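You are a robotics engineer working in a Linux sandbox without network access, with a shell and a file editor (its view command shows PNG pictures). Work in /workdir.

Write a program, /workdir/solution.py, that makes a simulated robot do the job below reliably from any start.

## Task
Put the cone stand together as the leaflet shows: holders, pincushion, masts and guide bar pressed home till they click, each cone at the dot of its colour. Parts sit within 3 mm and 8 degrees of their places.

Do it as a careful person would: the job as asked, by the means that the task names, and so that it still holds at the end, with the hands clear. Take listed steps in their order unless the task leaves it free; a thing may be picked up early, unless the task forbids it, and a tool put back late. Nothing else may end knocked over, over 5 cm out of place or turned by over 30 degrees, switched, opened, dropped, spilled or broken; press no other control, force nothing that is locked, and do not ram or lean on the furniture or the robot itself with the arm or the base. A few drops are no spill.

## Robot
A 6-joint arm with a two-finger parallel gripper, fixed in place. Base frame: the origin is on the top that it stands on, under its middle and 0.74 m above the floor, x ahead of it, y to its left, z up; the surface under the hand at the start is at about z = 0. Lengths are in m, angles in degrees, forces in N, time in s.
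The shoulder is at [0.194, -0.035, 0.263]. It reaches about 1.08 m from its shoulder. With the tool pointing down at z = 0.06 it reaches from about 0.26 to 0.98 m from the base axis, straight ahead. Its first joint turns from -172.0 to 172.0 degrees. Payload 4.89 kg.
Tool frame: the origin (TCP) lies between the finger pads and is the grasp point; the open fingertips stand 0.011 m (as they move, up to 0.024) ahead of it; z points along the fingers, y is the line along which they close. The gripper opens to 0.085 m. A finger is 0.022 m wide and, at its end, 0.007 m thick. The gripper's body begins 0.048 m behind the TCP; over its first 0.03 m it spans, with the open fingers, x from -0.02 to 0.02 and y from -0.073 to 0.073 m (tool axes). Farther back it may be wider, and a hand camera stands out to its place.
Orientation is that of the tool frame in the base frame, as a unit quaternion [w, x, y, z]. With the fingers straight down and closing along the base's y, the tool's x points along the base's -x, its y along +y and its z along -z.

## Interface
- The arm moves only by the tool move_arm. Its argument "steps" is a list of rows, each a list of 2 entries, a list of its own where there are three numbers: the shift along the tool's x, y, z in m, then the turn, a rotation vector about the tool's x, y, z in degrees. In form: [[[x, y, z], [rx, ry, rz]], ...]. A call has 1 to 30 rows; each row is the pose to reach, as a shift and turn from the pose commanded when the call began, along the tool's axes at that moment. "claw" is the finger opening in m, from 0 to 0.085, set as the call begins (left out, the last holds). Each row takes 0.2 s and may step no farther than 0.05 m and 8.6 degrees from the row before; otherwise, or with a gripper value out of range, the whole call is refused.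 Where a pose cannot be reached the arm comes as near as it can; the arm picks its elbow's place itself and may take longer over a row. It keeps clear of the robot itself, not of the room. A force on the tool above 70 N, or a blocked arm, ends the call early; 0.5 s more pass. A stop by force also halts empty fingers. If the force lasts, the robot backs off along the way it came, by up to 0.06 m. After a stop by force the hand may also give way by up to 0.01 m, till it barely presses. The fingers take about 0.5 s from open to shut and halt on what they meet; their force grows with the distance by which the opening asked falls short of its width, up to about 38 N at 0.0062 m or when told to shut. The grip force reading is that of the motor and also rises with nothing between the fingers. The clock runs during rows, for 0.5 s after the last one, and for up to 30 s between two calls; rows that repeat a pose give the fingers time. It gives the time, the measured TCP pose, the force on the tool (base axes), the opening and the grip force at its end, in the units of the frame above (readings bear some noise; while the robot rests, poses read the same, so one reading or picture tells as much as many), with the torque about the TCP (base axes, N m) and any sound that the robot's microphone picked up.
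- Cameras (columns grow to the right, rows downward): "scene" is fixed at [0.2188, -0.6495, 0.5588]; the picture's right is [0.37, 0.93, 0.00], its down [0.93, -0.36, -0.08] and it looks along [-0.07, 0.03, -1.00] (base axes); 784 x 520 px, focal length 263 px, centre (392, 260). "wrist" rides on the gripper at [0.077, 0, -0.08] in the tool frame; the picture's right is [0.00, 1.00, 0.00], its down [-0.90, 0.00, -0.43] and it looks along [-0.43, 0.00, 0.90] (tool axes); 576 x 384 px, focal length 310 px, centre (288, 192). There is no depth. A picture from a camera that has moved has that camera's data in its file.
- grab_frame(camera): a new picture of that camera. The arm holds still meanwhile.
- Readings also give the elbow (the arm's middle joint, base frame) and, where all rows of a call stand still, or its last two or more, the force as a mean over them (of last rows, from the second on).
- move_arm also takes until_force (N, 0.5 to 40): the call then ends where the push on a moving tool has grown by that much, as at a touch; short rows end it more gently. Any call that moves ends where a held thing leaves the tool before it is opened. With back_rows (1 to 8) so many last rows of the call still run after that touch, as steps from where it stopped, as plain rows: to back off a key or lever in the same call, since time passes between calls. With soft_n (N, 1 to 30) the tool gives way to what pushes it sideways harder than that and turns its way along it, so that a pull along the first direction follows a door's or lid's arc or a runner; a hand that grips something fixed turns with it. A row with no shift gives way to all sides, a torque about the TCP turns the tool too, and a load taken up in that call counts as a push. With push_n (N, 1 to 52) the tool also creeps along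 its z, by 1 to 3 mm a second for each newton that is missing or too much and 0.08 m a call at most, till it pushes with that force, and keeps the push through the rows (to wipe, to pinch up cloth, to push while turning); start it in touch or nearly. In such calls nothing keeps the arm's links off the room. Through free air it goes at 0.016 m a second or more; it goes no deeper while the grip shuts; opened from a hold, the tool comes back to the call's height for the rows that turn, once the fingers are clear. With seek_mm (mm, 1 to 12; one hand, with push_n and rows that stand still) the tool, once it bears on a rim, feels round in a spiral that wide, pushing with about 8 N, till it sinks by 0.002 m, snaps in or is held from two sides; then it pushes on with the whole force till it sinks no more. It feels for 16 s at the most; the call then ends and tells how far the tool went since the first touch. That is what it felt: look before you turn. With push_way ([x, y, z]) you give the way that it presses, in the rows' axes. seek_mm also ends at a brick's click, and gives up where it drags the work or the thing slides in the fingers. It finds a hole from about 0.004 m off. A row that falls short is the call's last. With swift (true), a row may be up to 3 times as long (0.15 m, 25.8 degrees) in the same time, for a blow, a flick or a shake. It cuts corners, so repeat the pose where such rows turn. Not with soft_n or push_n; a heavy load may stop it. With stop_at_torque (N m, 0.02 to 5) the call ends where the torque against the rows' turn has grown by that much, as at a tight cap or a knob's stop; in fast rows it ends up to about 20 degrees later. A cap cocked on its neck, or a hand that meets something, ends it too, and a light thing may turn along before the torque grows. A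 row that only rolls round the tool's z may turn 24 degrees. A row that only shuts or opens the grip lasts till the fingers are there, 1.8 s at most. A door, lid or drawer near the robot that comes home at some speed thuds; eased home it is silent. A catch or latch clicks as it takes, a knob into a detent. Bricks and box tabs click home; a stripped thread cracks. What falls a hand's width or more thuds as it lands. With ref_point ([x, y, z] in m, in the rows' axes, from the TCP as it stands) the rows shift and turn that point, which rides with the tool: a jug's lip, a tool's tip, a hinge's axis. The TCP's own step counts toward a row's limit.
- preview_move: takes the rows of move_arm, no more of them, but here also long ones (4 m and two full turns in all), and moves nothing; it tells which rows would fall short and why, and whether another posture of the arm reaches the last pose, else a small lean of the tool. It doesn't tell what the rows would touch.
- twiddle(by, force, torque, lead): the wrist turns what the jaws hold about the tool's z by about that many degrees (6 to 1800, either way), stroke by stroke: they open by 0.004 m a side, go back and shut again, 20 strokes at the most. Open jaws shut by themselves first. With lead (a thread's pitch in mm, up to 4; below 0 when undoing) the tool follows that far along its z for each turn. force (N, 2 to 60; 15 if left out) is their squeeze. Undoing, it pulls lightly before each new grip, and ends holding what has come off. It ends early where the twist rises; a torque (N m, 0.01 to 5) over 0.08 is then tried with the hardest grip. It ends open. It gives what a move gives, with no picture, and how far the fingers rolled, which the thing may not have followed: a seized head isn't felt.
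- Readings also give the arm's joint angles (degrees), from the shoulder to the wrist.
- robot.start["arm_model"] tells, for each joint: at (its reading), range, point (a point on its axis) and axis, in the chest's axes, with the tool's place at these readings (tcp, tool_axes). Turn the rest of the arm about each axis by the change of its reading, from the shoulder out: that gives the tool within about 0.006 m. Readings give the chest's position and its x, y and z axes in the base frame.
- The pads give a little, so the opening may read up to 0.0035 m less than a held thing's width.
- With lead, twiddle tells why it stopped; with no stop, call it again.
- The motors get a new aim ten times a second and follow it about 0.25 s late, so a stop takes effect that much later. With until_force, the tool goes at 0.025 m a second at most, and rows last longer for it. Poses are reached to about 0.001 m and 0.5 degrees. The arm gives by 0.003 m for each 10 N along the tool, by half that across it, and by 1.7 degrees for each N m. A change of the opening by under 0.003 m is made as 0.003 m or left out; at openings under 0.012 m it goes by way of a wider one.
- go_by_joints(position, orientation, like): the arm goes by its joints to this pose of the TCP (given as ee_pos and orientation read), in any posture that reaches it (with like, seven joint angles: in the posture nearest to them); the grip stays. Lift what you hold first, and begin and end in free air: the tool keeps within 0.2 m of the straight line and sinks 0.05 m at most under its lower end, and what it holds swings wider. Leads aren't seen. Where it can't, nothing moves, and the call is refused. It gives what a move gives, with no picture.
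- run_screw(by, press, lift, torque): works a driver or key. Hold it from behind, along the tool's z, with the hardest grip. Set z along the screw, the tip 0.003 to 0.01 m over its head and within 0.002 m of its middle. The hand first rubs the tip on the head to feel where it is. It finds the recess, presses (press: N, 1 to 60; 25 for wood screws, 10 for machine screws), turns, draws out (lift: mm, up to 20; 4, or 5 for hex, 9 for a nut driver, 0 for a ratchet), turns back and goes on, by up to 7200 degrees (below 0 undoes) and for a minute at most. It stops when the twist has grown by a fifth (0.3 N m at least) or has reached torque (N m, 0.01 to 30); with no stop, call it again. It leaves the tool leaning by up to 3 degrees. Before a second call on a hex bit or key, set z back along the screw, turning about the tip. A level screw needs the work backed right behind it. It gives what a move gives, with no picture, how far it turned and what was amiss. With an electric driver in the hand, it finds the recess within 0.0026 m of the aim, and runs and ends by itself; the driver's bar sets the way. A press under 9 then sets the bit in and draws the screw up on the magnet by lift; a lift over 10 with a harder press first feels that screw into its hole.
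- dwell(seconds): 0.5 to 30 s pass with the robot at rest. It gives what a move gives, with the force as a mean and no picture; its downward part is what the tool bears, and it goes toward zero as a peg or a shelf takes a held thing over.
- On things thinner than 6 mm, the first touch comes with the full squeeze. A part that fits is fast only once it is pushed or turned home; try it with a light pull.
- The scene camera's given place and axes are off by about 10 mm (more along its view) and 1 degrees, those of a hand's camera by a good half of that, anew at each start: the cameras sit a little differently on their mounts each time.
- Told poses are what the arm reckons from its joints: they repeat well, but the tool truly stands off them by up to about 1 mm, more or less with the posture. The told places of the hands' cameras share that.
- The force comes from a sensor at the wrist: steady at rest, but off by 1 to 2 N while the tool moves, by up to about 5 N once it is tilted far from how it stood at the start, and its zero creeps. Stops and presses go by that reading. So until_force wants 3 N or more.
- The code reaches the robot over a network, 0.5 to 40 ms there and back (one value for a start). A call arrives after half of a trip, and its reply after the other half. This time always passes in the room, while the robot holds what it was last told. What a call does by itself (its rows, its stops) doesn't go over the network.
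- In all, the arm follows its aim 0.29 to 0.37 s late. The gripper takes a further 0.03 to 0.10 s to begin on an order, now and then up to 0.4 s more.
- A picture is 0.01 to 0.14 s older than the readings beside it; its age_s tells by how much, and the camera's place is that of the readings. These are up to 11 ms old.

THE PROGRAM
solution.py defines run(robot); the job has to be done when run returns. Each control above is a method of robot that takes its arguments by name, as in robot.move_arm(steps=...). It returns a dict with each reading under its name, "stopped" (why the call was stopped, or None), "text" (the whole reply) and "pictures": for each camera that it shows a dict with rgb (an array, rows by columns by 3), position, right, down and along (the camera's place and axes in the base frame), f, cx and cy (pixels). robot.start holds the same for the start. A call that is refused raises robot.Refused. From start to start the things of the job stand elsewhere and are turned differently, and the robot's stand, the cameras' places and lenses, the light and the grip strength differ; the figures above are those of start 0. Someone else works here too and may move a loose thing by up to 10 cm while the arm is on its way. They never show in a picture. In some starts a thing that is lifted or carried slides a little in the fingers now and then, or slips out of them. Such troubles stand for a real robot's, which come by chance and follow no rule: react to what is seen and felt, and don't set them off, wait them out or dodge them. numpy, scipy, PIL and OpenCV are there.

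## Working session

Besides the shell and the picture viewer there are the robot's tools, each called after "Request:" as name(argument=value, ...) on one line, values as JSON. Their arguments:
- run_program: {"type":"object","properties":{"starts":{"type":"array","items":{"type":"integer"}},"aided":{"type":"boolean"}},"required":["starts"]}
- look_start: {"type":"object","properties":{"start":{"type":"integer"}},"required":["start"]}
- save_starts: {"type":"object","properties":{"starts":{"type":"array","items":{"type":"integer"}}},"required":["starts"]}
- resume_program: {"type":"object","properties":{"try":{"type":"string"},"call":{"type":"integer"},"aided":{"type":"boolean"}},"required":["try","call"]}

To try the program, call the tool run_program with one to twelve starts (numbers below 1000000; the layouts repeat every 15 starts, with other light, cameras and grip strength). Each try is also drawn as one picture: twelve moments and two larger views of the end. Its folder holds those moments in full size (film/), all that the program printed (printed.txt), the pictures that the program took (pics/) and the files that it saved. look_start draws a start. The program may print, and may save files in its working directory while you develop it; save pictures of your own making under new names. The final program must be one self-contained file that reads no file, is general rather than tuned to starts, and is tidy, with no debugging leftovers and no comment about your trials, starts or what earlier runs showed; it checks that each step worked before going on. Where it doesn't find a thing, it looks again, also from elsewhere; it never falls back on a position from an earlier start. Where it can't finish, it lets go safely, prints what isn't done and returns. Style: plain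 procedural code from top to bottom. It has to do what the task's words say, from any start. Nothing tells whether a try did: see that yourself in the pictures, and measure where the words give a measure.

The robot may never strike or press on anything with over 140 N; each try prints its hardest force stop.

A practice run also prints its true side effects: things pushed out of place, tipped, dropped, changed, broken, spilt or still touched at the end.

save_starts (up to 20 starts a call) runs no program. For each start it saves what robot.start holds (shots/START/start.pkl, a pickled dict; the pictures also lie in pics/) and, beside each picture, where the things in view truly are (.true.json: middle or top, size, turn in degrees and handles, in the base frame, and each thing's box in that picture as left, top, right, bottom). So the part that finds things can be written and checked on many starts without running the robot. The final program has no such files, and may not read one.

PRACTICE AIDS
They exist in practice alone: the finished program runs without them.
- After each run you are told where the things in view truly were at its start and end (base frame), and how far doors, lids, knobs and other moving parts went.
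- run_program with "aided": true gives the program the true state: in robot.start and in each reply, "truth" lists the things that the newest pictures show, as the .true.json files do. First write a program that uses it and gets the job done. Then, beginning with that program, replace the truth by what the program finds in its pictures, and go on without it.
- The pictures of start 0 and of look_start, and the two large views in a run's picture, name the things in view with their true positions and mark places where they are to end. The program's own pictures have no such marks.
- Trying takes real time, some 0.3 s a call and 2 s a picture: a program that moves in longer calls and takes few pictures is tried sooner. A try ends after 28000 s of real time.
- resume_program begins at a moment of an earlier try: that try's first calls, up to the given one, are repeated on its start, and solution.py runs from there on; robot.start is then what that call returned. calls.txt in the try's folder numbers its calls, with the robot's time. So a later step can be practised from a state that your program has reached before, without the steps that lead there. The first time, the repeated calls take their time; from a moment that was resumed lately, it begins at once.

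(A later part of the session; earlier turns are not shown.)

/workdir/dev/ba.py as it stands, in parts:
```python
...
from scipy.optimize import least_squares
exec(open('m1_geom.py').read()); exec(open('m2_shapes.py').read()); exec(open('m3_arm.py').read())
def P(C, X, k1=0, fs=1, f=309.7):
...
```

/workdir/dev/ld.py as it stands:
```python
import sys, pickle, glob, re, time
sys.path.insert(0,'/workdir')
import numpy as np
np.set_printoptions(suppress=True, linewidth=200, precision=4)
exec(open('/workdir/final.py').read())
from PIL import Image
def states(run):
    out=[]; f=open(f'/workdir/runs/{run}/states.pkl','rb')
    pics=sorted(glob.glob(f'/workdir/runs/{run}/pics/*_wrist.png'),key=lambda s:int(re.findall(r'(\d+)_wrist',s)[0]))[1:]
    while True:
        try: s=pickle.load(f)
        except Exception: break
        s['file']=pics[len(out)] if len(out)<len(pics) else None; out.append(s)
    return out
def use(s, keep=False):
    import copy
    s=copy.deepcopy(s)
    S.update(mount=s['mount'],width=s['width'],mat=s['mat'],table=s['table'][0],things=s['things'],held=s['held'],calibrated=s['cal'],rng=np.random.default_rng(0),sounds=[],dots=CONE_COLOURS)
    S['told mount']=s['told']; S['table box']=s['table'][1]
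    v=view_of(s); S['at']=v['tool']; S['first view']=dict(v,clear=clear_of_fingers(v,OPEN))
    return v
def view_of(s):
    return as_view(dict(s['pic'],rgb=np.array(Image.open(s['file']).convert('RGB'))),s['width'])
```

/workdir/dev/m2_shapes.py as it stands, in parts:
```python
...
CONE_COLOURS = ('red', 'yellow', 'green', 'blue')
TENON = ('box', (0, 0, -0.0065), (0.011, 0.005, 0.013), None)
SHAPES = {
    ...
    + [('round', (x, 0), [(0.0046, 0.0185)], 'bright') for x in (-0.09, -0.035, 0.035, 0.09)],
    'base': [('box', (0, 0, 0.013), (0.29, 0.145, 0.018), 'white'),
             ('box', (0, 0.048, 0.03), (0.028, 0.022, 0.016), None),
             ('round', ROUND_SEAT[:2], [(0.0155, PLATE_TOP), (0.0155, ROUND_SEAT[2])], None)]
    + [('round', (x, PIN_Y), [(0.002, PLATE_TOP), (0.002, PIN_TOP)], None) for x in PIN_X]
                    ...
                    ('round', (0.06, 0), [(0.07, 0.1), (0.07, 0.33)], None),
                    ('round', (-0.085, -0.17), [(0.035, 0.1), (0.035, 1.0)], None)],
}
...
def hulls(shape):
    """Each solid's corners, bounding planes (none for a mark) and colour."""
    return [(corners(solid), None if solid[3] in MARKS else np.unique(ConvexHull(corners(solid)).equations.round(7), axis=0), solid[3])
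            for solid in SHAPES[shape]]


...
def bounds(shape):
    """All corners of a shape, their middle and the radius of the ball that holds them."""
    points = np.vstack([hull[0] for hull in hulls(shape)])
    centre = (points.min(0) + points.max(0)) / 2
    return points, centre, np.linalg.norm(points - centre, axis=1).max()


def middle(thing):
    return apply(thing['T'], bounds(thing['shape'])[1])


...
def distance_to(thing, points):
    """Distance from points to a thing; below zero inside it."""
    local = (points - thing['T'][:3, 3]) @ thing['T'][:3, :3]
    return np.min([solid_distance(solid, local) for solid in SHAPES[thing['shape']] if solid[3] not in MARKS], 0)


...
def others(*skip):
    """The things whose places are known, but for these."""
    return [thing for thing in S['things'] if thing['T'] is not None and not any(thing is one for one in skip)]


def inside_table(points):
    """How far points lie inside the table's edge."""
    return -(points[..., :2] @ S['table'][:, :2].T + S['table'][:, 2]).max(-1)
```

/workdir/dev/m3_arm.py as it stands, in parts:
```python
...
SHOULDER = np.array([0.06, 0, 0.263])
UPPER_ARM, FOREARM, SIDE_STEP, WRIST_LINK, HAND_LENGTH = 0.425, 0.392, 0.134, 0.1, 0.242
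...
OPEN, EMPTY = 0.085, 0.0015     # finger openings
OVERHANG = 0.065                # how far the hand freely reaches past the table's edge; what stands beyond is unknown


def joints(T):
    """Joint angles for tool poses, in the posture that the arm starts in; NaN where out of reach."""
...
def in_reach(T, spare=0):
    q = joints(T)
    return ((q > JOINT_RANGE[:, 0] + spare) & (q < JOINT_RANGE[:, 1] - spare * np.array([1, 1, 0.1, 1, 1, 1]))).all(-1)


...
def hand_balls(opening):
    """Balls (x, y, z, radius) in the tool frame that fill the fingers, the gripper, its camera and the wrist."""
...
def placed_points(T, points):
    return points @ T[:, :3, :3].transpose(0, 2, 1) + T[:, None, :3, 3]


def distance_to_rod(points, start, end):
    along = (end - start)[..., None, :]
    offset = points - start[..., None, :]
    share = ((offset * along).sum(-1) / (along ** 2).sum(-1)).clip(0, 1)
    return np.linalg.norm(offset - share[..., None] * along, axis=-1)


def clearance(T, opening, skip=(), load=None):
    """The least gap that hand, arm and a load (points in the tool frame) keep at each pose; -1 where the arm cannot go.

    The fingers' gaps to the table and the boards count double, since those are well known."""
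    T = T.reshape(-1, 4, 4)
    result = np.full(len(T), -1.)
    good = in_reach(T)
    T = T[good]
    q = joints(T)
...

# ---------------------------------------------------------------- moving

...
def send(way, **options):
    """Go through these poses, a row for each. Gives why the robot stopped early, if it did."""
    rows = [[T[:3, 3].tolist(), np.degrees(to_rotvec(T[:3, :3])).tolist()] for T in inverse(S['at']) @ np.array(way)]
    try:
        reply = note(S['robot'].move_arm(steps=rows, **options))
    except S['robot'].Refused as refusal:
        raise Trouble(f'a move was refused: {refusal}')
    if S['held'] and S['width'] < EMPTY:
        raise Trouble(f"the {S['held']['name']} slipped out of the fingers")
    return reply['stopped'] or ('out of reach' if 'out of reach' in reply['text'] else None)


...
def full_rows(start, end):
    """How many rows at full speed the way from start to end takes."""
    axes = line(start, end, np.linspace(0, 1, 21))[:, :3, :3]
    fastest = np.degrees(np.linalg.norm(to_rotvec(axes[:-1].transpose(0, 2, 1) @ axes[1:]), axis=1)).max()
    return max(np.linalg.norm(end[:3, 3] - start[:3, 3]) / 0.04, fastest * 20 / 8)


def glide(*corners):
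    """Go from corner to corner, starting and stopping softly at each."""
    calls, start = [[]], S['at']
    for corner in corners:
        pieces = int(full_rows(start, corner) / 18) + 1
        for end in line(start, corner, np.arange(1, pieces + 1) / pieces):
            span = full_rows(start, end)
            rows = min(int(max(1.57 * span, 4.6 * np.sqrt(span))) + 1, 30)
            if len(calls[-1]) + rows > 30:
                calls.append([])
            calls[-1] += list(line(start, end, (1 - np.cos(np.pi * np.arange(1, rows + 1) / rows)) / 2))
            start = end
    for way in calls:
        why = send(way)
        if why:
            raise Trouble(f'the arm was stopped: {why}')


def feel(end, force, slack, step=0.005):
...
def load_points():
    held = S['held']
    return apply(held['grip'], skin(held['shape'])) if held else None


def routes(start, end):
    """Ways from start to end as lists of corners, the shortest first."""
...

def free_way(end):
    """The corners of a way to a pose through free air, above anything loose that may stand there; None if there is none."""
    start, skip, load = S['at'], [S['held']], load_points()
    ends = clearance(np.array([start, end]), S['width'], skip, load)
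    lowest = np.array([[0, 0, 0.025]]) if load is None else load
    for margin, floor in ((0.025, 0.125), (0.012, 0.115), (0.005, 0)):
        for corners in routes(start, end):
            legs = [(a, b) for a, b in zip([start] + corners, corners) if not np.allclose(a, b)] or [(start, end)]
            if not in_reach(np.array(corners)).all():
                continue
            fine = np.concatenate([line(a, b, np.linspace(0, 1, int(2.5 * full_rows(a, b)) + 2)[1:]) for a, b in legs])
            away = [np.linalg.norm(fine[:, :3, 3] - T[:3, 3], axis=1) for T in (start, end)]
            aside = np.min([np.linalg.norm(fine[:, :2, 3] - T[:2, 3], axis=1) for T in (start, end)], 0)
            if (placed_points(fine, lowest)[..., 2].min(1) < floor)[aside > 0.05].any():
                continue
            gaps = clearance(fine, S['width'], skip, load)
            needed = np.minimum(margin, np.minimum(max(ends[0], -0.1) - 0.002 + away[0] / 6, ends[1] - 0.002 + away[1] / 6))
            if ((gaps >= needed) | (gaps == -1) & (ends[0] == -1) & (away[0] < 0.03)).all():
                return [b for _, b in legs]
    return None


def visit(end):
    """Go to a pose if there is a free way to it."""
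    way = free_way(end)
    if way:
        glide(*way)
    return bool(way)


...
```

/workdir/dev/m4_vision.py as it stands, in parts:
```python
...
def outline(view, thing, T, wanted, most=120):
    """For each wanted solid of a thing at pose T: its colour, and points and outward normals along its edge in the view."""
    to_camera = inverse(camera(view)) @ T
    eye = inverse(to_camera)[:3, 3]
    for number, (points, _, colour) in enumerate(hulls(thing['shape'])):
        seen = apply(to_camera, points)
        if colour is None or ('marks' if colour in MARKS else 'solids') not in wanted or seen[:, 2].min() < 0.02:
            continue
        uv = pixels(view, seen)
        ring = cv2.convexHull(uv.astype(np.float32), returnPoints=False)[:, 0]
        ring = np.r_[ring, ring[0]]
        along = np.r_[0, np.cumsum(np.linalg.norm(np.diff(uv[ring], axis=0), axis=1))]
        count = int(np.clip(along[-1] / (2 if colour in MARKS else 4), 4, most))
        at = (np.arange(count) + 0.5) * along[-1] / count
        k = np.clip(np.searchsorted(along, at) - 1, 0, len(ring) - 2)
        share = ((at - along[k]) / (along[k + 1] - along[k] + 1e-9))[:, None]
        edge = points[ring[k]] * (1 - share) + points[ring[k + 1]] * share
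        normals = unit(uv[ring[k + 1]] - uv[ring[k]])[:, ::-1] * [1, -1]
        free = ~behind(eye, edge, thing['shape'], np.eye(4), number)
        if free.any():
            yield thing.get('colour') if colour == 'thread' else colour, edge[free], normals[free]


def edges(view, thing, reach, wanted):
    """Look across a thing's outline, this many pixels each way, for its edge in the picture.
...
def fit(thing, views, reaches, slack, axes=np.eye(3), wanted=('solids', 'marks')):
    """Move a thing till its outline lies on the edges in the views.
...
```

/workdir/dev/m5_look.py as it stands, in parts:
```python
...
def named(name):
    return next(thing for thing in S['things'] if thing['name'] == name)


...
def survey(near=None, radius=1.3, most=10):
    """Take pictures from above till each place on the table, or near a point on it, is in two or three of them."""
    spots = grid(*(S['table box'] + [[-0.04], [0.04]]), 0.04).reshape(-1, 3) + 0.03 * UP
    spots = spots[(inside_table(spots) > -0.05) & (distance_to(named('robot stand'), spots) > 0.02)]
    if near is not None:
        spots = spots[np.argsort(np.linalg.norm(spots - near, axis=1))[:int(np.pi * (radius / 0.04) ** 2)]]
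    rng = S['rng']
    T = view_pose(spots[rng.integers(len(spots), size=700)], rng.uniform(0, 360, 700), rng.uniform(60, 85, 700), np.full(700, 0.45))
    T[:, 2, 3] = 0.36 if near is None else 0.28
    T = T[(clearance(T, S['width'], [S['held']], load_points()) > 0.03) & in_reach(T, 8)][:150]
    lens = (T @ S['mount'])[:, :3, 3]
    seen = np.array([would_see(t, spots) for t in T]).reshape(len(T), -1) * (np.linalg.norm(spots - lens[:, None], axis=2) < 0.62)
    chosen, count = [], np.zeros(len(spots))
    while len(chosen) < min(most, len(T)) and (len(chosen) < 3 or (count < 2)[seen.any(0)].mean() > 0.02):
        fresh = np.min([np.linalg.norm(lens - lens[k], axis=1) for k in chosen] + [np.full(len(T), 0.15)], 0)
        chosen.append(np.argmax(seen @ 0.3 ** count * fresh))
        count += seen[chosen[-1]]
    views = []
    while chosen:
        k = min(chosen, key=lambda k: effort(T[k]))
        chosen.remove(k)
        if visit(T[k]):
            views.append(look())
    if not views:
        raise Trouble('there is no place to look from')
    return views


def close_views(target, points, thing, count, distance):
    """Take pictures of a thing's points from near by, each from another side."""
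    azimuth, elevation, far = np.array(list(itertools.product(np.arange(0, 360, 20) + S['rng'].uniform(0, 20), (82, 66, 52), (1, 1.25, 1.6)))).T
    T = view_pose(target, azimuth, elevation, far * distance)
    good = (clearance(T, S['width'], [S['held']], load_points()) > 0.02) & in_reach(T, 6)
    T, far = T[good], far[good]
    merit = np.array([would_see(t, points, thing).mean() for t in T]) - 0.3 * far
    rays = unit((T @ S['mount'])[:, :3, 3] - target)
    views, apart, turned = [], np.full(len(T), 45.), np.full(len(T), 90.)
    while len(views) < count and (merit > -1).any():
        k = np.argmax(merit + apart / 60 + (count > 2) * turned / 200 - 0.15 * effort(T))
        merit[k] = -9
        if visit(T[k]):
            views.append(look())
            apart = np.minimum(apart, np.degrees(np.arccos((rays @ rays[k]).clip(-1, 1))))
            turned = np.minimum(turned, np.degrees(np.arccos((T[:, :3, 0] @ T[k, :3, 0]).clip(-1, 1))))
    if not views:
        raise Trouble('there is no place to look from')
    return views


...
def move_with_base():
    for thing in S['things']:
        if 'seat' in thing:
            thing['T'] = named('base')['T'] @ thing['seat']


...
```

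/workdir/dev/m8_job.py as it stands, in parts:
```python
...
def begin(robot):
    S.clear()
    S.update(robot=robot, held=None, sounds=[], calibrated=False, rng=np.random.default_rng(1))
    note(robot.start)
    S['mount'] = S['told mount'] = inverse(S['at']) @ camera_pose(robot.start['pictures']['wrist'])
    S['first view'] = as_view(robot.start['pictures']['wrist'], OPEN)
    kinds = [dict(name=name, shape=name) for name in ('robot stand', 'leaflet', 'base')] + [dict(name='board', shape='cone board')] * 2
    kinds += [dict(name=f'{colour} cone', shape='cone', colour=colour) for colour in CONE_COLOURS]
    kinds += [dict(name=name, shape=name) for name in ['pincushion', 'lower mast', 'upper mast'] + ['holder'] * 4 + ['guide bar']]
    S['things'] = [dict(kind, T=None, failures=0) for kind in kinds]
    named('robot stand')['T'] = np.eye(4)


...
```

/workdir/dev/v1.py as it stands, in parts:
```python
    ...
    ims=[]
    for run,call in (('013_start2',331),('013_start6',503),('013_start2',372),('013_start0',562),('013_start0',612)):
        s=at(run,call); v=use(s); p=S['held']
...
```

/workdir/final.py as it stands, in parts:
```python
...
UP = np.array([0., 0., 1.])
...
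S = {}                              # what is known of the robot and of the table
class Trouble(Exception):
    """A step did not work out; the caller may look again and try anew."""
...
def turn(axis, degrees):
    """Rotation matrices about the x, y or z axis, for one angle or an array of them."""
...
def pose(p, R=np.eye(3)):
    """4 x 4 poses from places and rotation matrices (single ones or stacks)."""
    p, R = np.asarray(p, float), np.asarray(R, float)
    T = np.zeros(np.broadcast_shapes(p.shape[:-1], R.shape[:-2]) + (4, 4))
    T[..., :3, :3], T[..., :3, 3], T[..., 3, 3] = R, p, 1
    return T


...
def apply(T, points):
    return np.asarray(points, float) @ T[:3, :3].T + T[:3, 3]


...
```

```bash
cd /workdir/dev; mkdir -p old13; cp m[1-8]_*.py dbg.py old13/; python3 - <<'E'
import re
def sub(f, a, b, n=1):
    s=open(f).read(); assert s.count(a)>=1, (f,a); open(f,'w').write(s.replace(a,b) if n==0 else s.replace(a,b,n))
# ---- shapes
sub('m2_shapes.py', "TENON = ('box', (0, 0, -0.0065), (0.011, 0.005, 0.013), None)", "TENON = ('box', (0, 0, -0.0065), (0.011, 0.005, 0.013), 'tenon')")
sub('m2_shapes.py', """    'base': [('box', (0, 0, 0.013), (0.29, 0.145, 0.018), 'white'),
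""", """    'base': [('box', (0, 0, 0.013), (0.29, 0.145, 0.018), 'white'),
             ('box', (0, 0, 0.002), (0.25, 0.1, 0.004), None),
""")
sub('m2_shapes.py', "[(0.035, 0.1), (0.035, 1.0)]", "[(0.04, 0.1), (0.075, 0.3), (0.075, 1.0)]")
sub('m4_vision.py', """        seen = apply(to_camera, points)
        if colour is None or""", """        seen = apply(to_camera, points)
        if colour == 'tenon':       # it shows only on a part that lies
            colour = hulls(thing['shape'])[0][2] if T[2, 2] < 0.8 else None
        if colour is None or""")
# ---- arm
sub('m3_arm.py', """OVERHANG = 0.065                # how far the hand freely reaches past the table's edge; what stands beyond is unknown
""", """OWN_ROOM = 0.25                 # the free radius around the first joint's axis
OVERHANG = 0.06                 # how far the arm freely reaches past the table's edge; what stands beyond is unknown
""")
s=open('m3_arm.py').read()
a=s.index('def clearance('); b=s.index('# ---------------------------------------------------------------- moving')
s=s[:a]+'''def body(T, opening, load=None):
    """Balls that fill the hand, a load (points in the tool frame) and the arm at each pose, and the hand's gap to the robot itself."""
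    q = joints(T)
    plane = turn('z', q[:, 0])
    side, upper = plane[:, :, 1], (plane @ turn('y', q[:, 1]))[:, :, 2]
    link = (plane @ turn('y', q[:, 1] + q[:, 2] - q[:, 3]))[:, :, 0]

    balls = hand_balls(opening) if load is None else np.vstack([hand_balls(opening), np.c_[load, np.zeros(len(load))]])
    hand, radii = placed_points(T, balls[:, :3]), balls[:, 3]
    root = SHOULDER + 0.138 * side
    own_gap = np.min([(distance_to_rod(hand, start, end) - radii).min(1) - thickness for start, end, thickness in (
        (root - 0.1 * side, root + 0.02 * side, 0.097), (root, root + 0.4 * upper, 0.078), (SHOULDER - 0.1 * UP, SHOULDER + 0.02 * UP, 0.088))], 0)

    second = T[:, :3, 3] - HAND_LENGTH * T[:, :3, 2] - WRIST_LINK * link
    first, elbow = second - 0.127 * side, SHOULDER + UPPER_ARM * upper + 0.007 * side
    arm = [second + link * s for s in (-0.02, 0.02, 0.06)] + [first + side * s for s in (-0.02, 0.02, 0.06, 0.095)]
    arm += [first + (elbow - first) * s for s in np.linspace(0.1, 1, 10)] + [root + upper * s for s in np.linspace(0.15, 0.42, 6)]
    return np.concatenate([hand, np.stack(arm, 1)], 1), np.r_[radii, np.full(len(arm), 0.049)], own_gap


def excess(T, opening):
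    """By how much hand and arm reach farther past the table's edge than they freely may."""
    middles, radii, _ = body(T.reshape(-1, 4, 4), opening)
    outside = np.minimum(-inside_table(middles) - S['overhang'], np.linalg.norm(middles[..., :2] - SHOULDER[:2], axis=-1) - OWN_ROOM)
    return np.nan_to_num((outside + radii).max(1).clip(0), nan=0.3)


def clearance(T, opening, skip=(), load=None):
    """The least gap that hand, arm and load keep at each pose; -1 where the arm cannot go.

    The fingers' gaps to the table and the boards count double, since those are well known."""
    T = T.reshape(-1, 4, 4)
    result = np.full(len(T), -1.)
    good = in_reach(T)
    for stopped in S['stops']:
        good &= np.abs(joints(T) - stopped)[:, :5].max(1) > 4
    middles, radii, own_gap = body(T[good], opening, load)
    double = np.broadcast_to(1 + (radii < 0.012), middles.shape[:2])
    gaps = double * (middles[..., 2] - radii)
    for thing in others(*skip):
        near = np.linalg.norm(middles - middle(thing), axis=-1) - radii < bounds(thing['shape'])[2] + 0.05
        weight = double[near] if 'board' in thing['shape'] else 1
        gaps[near] = np.minimum(gaps[near], weight * (distance_to(thing, middles[near]) - np.broadcast_to(radii, near.shape)[near]))
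    result[good] = np.where(own_gap > 0, gaps.min(1), -1)
    return result


def roomy(T, gap):
    """Which poses leave the arm this gap, and leeway in its joints, without reaching far past the table."""
    good = in_reach(T, 6)
    good[good] = (clearance(T[good], S['width'], [S['held']], load_points()) > gap) & (excess(T[good], S['width']) == 0)
    return good


'''+s[b:]
open('m3_arm.py','w').write(s)
sub('m3_arm.py', """    if S['held'] and S['width'] < EMPTY:
        raise Trouble(f"the {S['held']['name']} slipped out of the fingers")
""", """    held = S['held']
    if held and S['width'] < max(EMPTY, 0.7 * held['width']):
        held.update(width=S['width'], turned=True)
        raise Trouble(f"the {held['name']} slipped {'out of' if S['width'] < EMPTY else 'round in'} the fingers")
""")
sub('m3_arm.py', """    for way in calls:
        why = send(way)
        if why:
            raise Trouble(f'the arm was stopped: {why}')
""", """    for way in calls:
        start, why = S['at'], send(way)
        if why:
            back_off([start] + way, why)
            raise Trouble(f'the arm was stopped: {why}')
""")
sub('m3_arm.py', """def glide(*corners):""", '''def back_off(way, why):
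    """After a stop on a way: go back along it a little, and shun that posture from now on."""
    S['stops'].append(joints(S['at']))
    if 'blocked' in why:
        S['overhang'] = max(S['overhang'] - 0.015, 0.02)
    apart = np.array([full_rows(S['at'], T) for T in way])
    earlier = [T for T, rows in zip(way[:apart.argmin()], apart) if rows > 1.2] or way[:1]
    send(line(S['at'], earlier[-1], np.linspace(0, 1, 13)[1:]))


def glide(*corners):''')
s=open('m3_arm.py').read()
a=s.index('def free_way('); b=s.index('def visit(')
s=s[:a]+'''def free_way(end):
    """The corners of a way to a pose through free air, above anything loose that may stand there; None if there is none."""
    start, skip, load = S['at'], [S['held']], load_points()
    ends = np.array([start, end])
    end_gaps, end_excess = clearance(ends, S['width'], skip, load), excess(ends, S['width'])
    if end_gaps[1] == -1:
        return None
    lowest = np.array([[0, 0, 0.025]]) if load is None else load
    for margin, floor, leeway in ((0.025, 0.125, 0.004), (0.012, 0.115, 0.01), (0.005, 0, 0.02), (0.005, 0, 0.1)):
        for corners in routes(start, end):
            legs = [(a, b) for a, b in zip([start] + corners, corners) if not np.allclose(a, b)] or [(start, end)]
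            if not in_reach(np.array(corners)).all():
                continue
            fine = np.concatenate([line(a, b, np.linspace(0, 1, int(2.5 * full_rows(a, b)) + 2)[1:]) for a, b in legs])
            offsets = fine[:, None, :3, 3] - ends[:, :3, 3]
            away, aside = np.linalg.norm(offsets, axis=2), np.linalg.norm(offsets[..., :2], axis=2)
            if (placed_points(fine, lowest)[..., 2].min(1) < floor)[aside.min(1) > 0.05].any():
                continue
            gaps = clearance(fine, S['width'], skip, load)
            needed = np.minimum(margin, (np.maximum(end_gaps, -0.1) - 0.002 + away / 6).min(1))
            stuck = (gaps == -1) & (end_gaps[0] == -1) & (away[:, 0] < 0.05)
            if ((gaps >= needed) | stuck).all() and (excess(fine, S['width']) < leeway + (end_excess - aside / 4).max(1).clip(0))[~stuck].all():
                return [b for _, b in legs]
    return None


'''+s[b:]
open('m3_arm.py','w').write(s)
# ---- looking
sub('m5_look.py', "    T = T[(clearance(T, S['width'], [S['held']], load_points()) > 0.03) & in_reach(T, 8)][:150]", "    T = T[roomy(T, 0.03)][:150]")
sub('m5_look.py', "    good = (clearance(T, S['width'], [S['held']], load_points()) > 0.02) & in_reach(T, 6)\n", "    good = roomy(T, 0.02)\n")
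sub('m8_job.py', "calibrated=False, rng", "stops=[], overhang=OVERHANG, calibrated=False, rng")
sub('ld.py', "sounds=[],", "sounds=[],stops=[],overhang=OVERHANG,")
E
./build.sh; cat > t7.py <<'E'
exec(open('ld.py').read())
rng=np.random.default_rng(0)
def groups(base, views):
    out=[]
    for wanted in (['solids'],['marks']):
        f=[edges(v,base,3,wanted) for v in views]
        pts=np.vstack([x[0] for x in f]); ok=np.concatenate([x[3]*np.exp(-(x[4]/2)**2) for x in f])
        if wanted==['marks']: out.append(ok)
        else:
            end=np.abs(pts[:,0])>0.1449
            out+= [ok[~end],ok[end]]
    return ' '.join('%3d:%.2f'%(len(o),o.mean() if len(o) else 0) for o in out)
for run in ('013_start0','013_start1','013_start2','013_start6'):
    st=states(run); k=0
    for s in st:
        if 'line_up' in s['where'] and s['call']<640 and not (run=='013_start0' and 415<s['call']<555):
            v=use(s); b=named('base'); T=b['T']
            line=groups(b,[v])
            b['T']=T@pose([0.03,0,0]); move_with_base(); fit(b,[v],(5,3,2),[1.5,1.5,0.1,0.01,0.01,0.3],wanted=['marks'])
            print(run[4:],s['call'],'%-12s'%S['held']['name'],line,' | moved ',groups(b,[v]))
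E
python3 t7.py 2>&1 | awk 'NR%2==1'
```

```text
1557 /workdir/solution.py
start0 79 holder        40:0.41  16:0.75 131:0.77  | moved   44:0.36  18:0.01 165:0.01
start0 145 holder        62:0.42  24:0.24 147:0.91  | moved   56:0.39  12:0.07 144:0.01
start0 235 pincushion    36:0.47   4:0.01  70:0.64  | moved   36:0.48   5:0.01 119:0.01
start0 274 yellow cone   71:0.53  15:0.55  78:0.48  | moved   74:0.48  23:0.02  77:0.05
start0 330 green cone    68:0.55  27:0.83 110:0.74  | moved   63:0.53  17:0.06 114:0.01
start0 378 upper mast    36:0.83   6:0.53  30:0.92  | moved   41:0.69   5:0.01  18:0.05
start0 413 guide bar     53:0.70  25:0.90  15:0.46  | moved   45:0.62  26:0.02   9:0.05
start0 562 guide bar      3:0.60   0:0.00  10:0.49  | moved    2:0.03   0:0.00  12:0.07
start0 574 guide bar      3:0.52   0:0.00  10:0.58  | moved    3:0.01   0:0.00  12:0.06
start0 586 guide bar      1:0.01   0:0.00  10:0.58  | moved    3:0.02   0:0.00  12:0.07
start0 618 guide bar      0:0.00   0:0.00   0:0.00  | moved    0:0.00   0:0.00   0:0.00
start0 630 guide bar      1:0.26   0:0.00   0:0.00  | moved    0:0.00   0:0.00   0:0.00
start1 91 holder        51:0.42   6:0.11 138:0.81  | moved   59:0.36   5:0.01 127:0.01
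start1 224 holder        63:0.67  25:0.84 102:0.81  | moved   53:0.70  26:0.01  87:0.00
start2 121 holder        57:0.11  15:0.77 132:0.94  | moved   50:0.16  18:0.01 108:0.00
start2 192 holder        49:0.39   5:0.08  87:0.84  | moved   44:0.40  35:0.01  85:0.02
start2 233 red cone      41:0.46  13:0.20  48:0.91  | moved   33:0.47  12:0.04  53:0.01
start2 272 green cone    61:0.59  26:0.61  88:0.63  | moved   57:0.58  19:0.01  92:0.03
start2 310 lower mast    35:0.72   3:0.02  47:0.87  | moved   37:0.64   3:0.00  44:0.02
start2 372 upper mast     9:0.07   6:0.03  14:0.97  | moved    9:0.07   2:0.01   8:0.27
start6 47 holder        51:0.42   8:0.14 139:0.81  | moved   57:0.36   5:0.01 145:0.01
start6 171 holder        39:0.38  11:0.20  65:0.91  | moved   29:0.41  11:0.02  60:0.00
start6 348 pincushion    31:0.17   5:0.03 120:0.56  | moved   40:0.15   4:0.01 169:0.01
start6 387 yellow cone   69:0.70  22:0.73 115:0.81  | moved   70:0.63  26:0.03 101:0.02
start6 458 green cone    53:0.49  10:0.25  96:0.51  | moved   52:0.36   9:0.01  80:0.03
start6 482 lower mast    33:0.63   4:0.02  43:0.63  | moved   32:0.46   3:0.01  41:0.01
```

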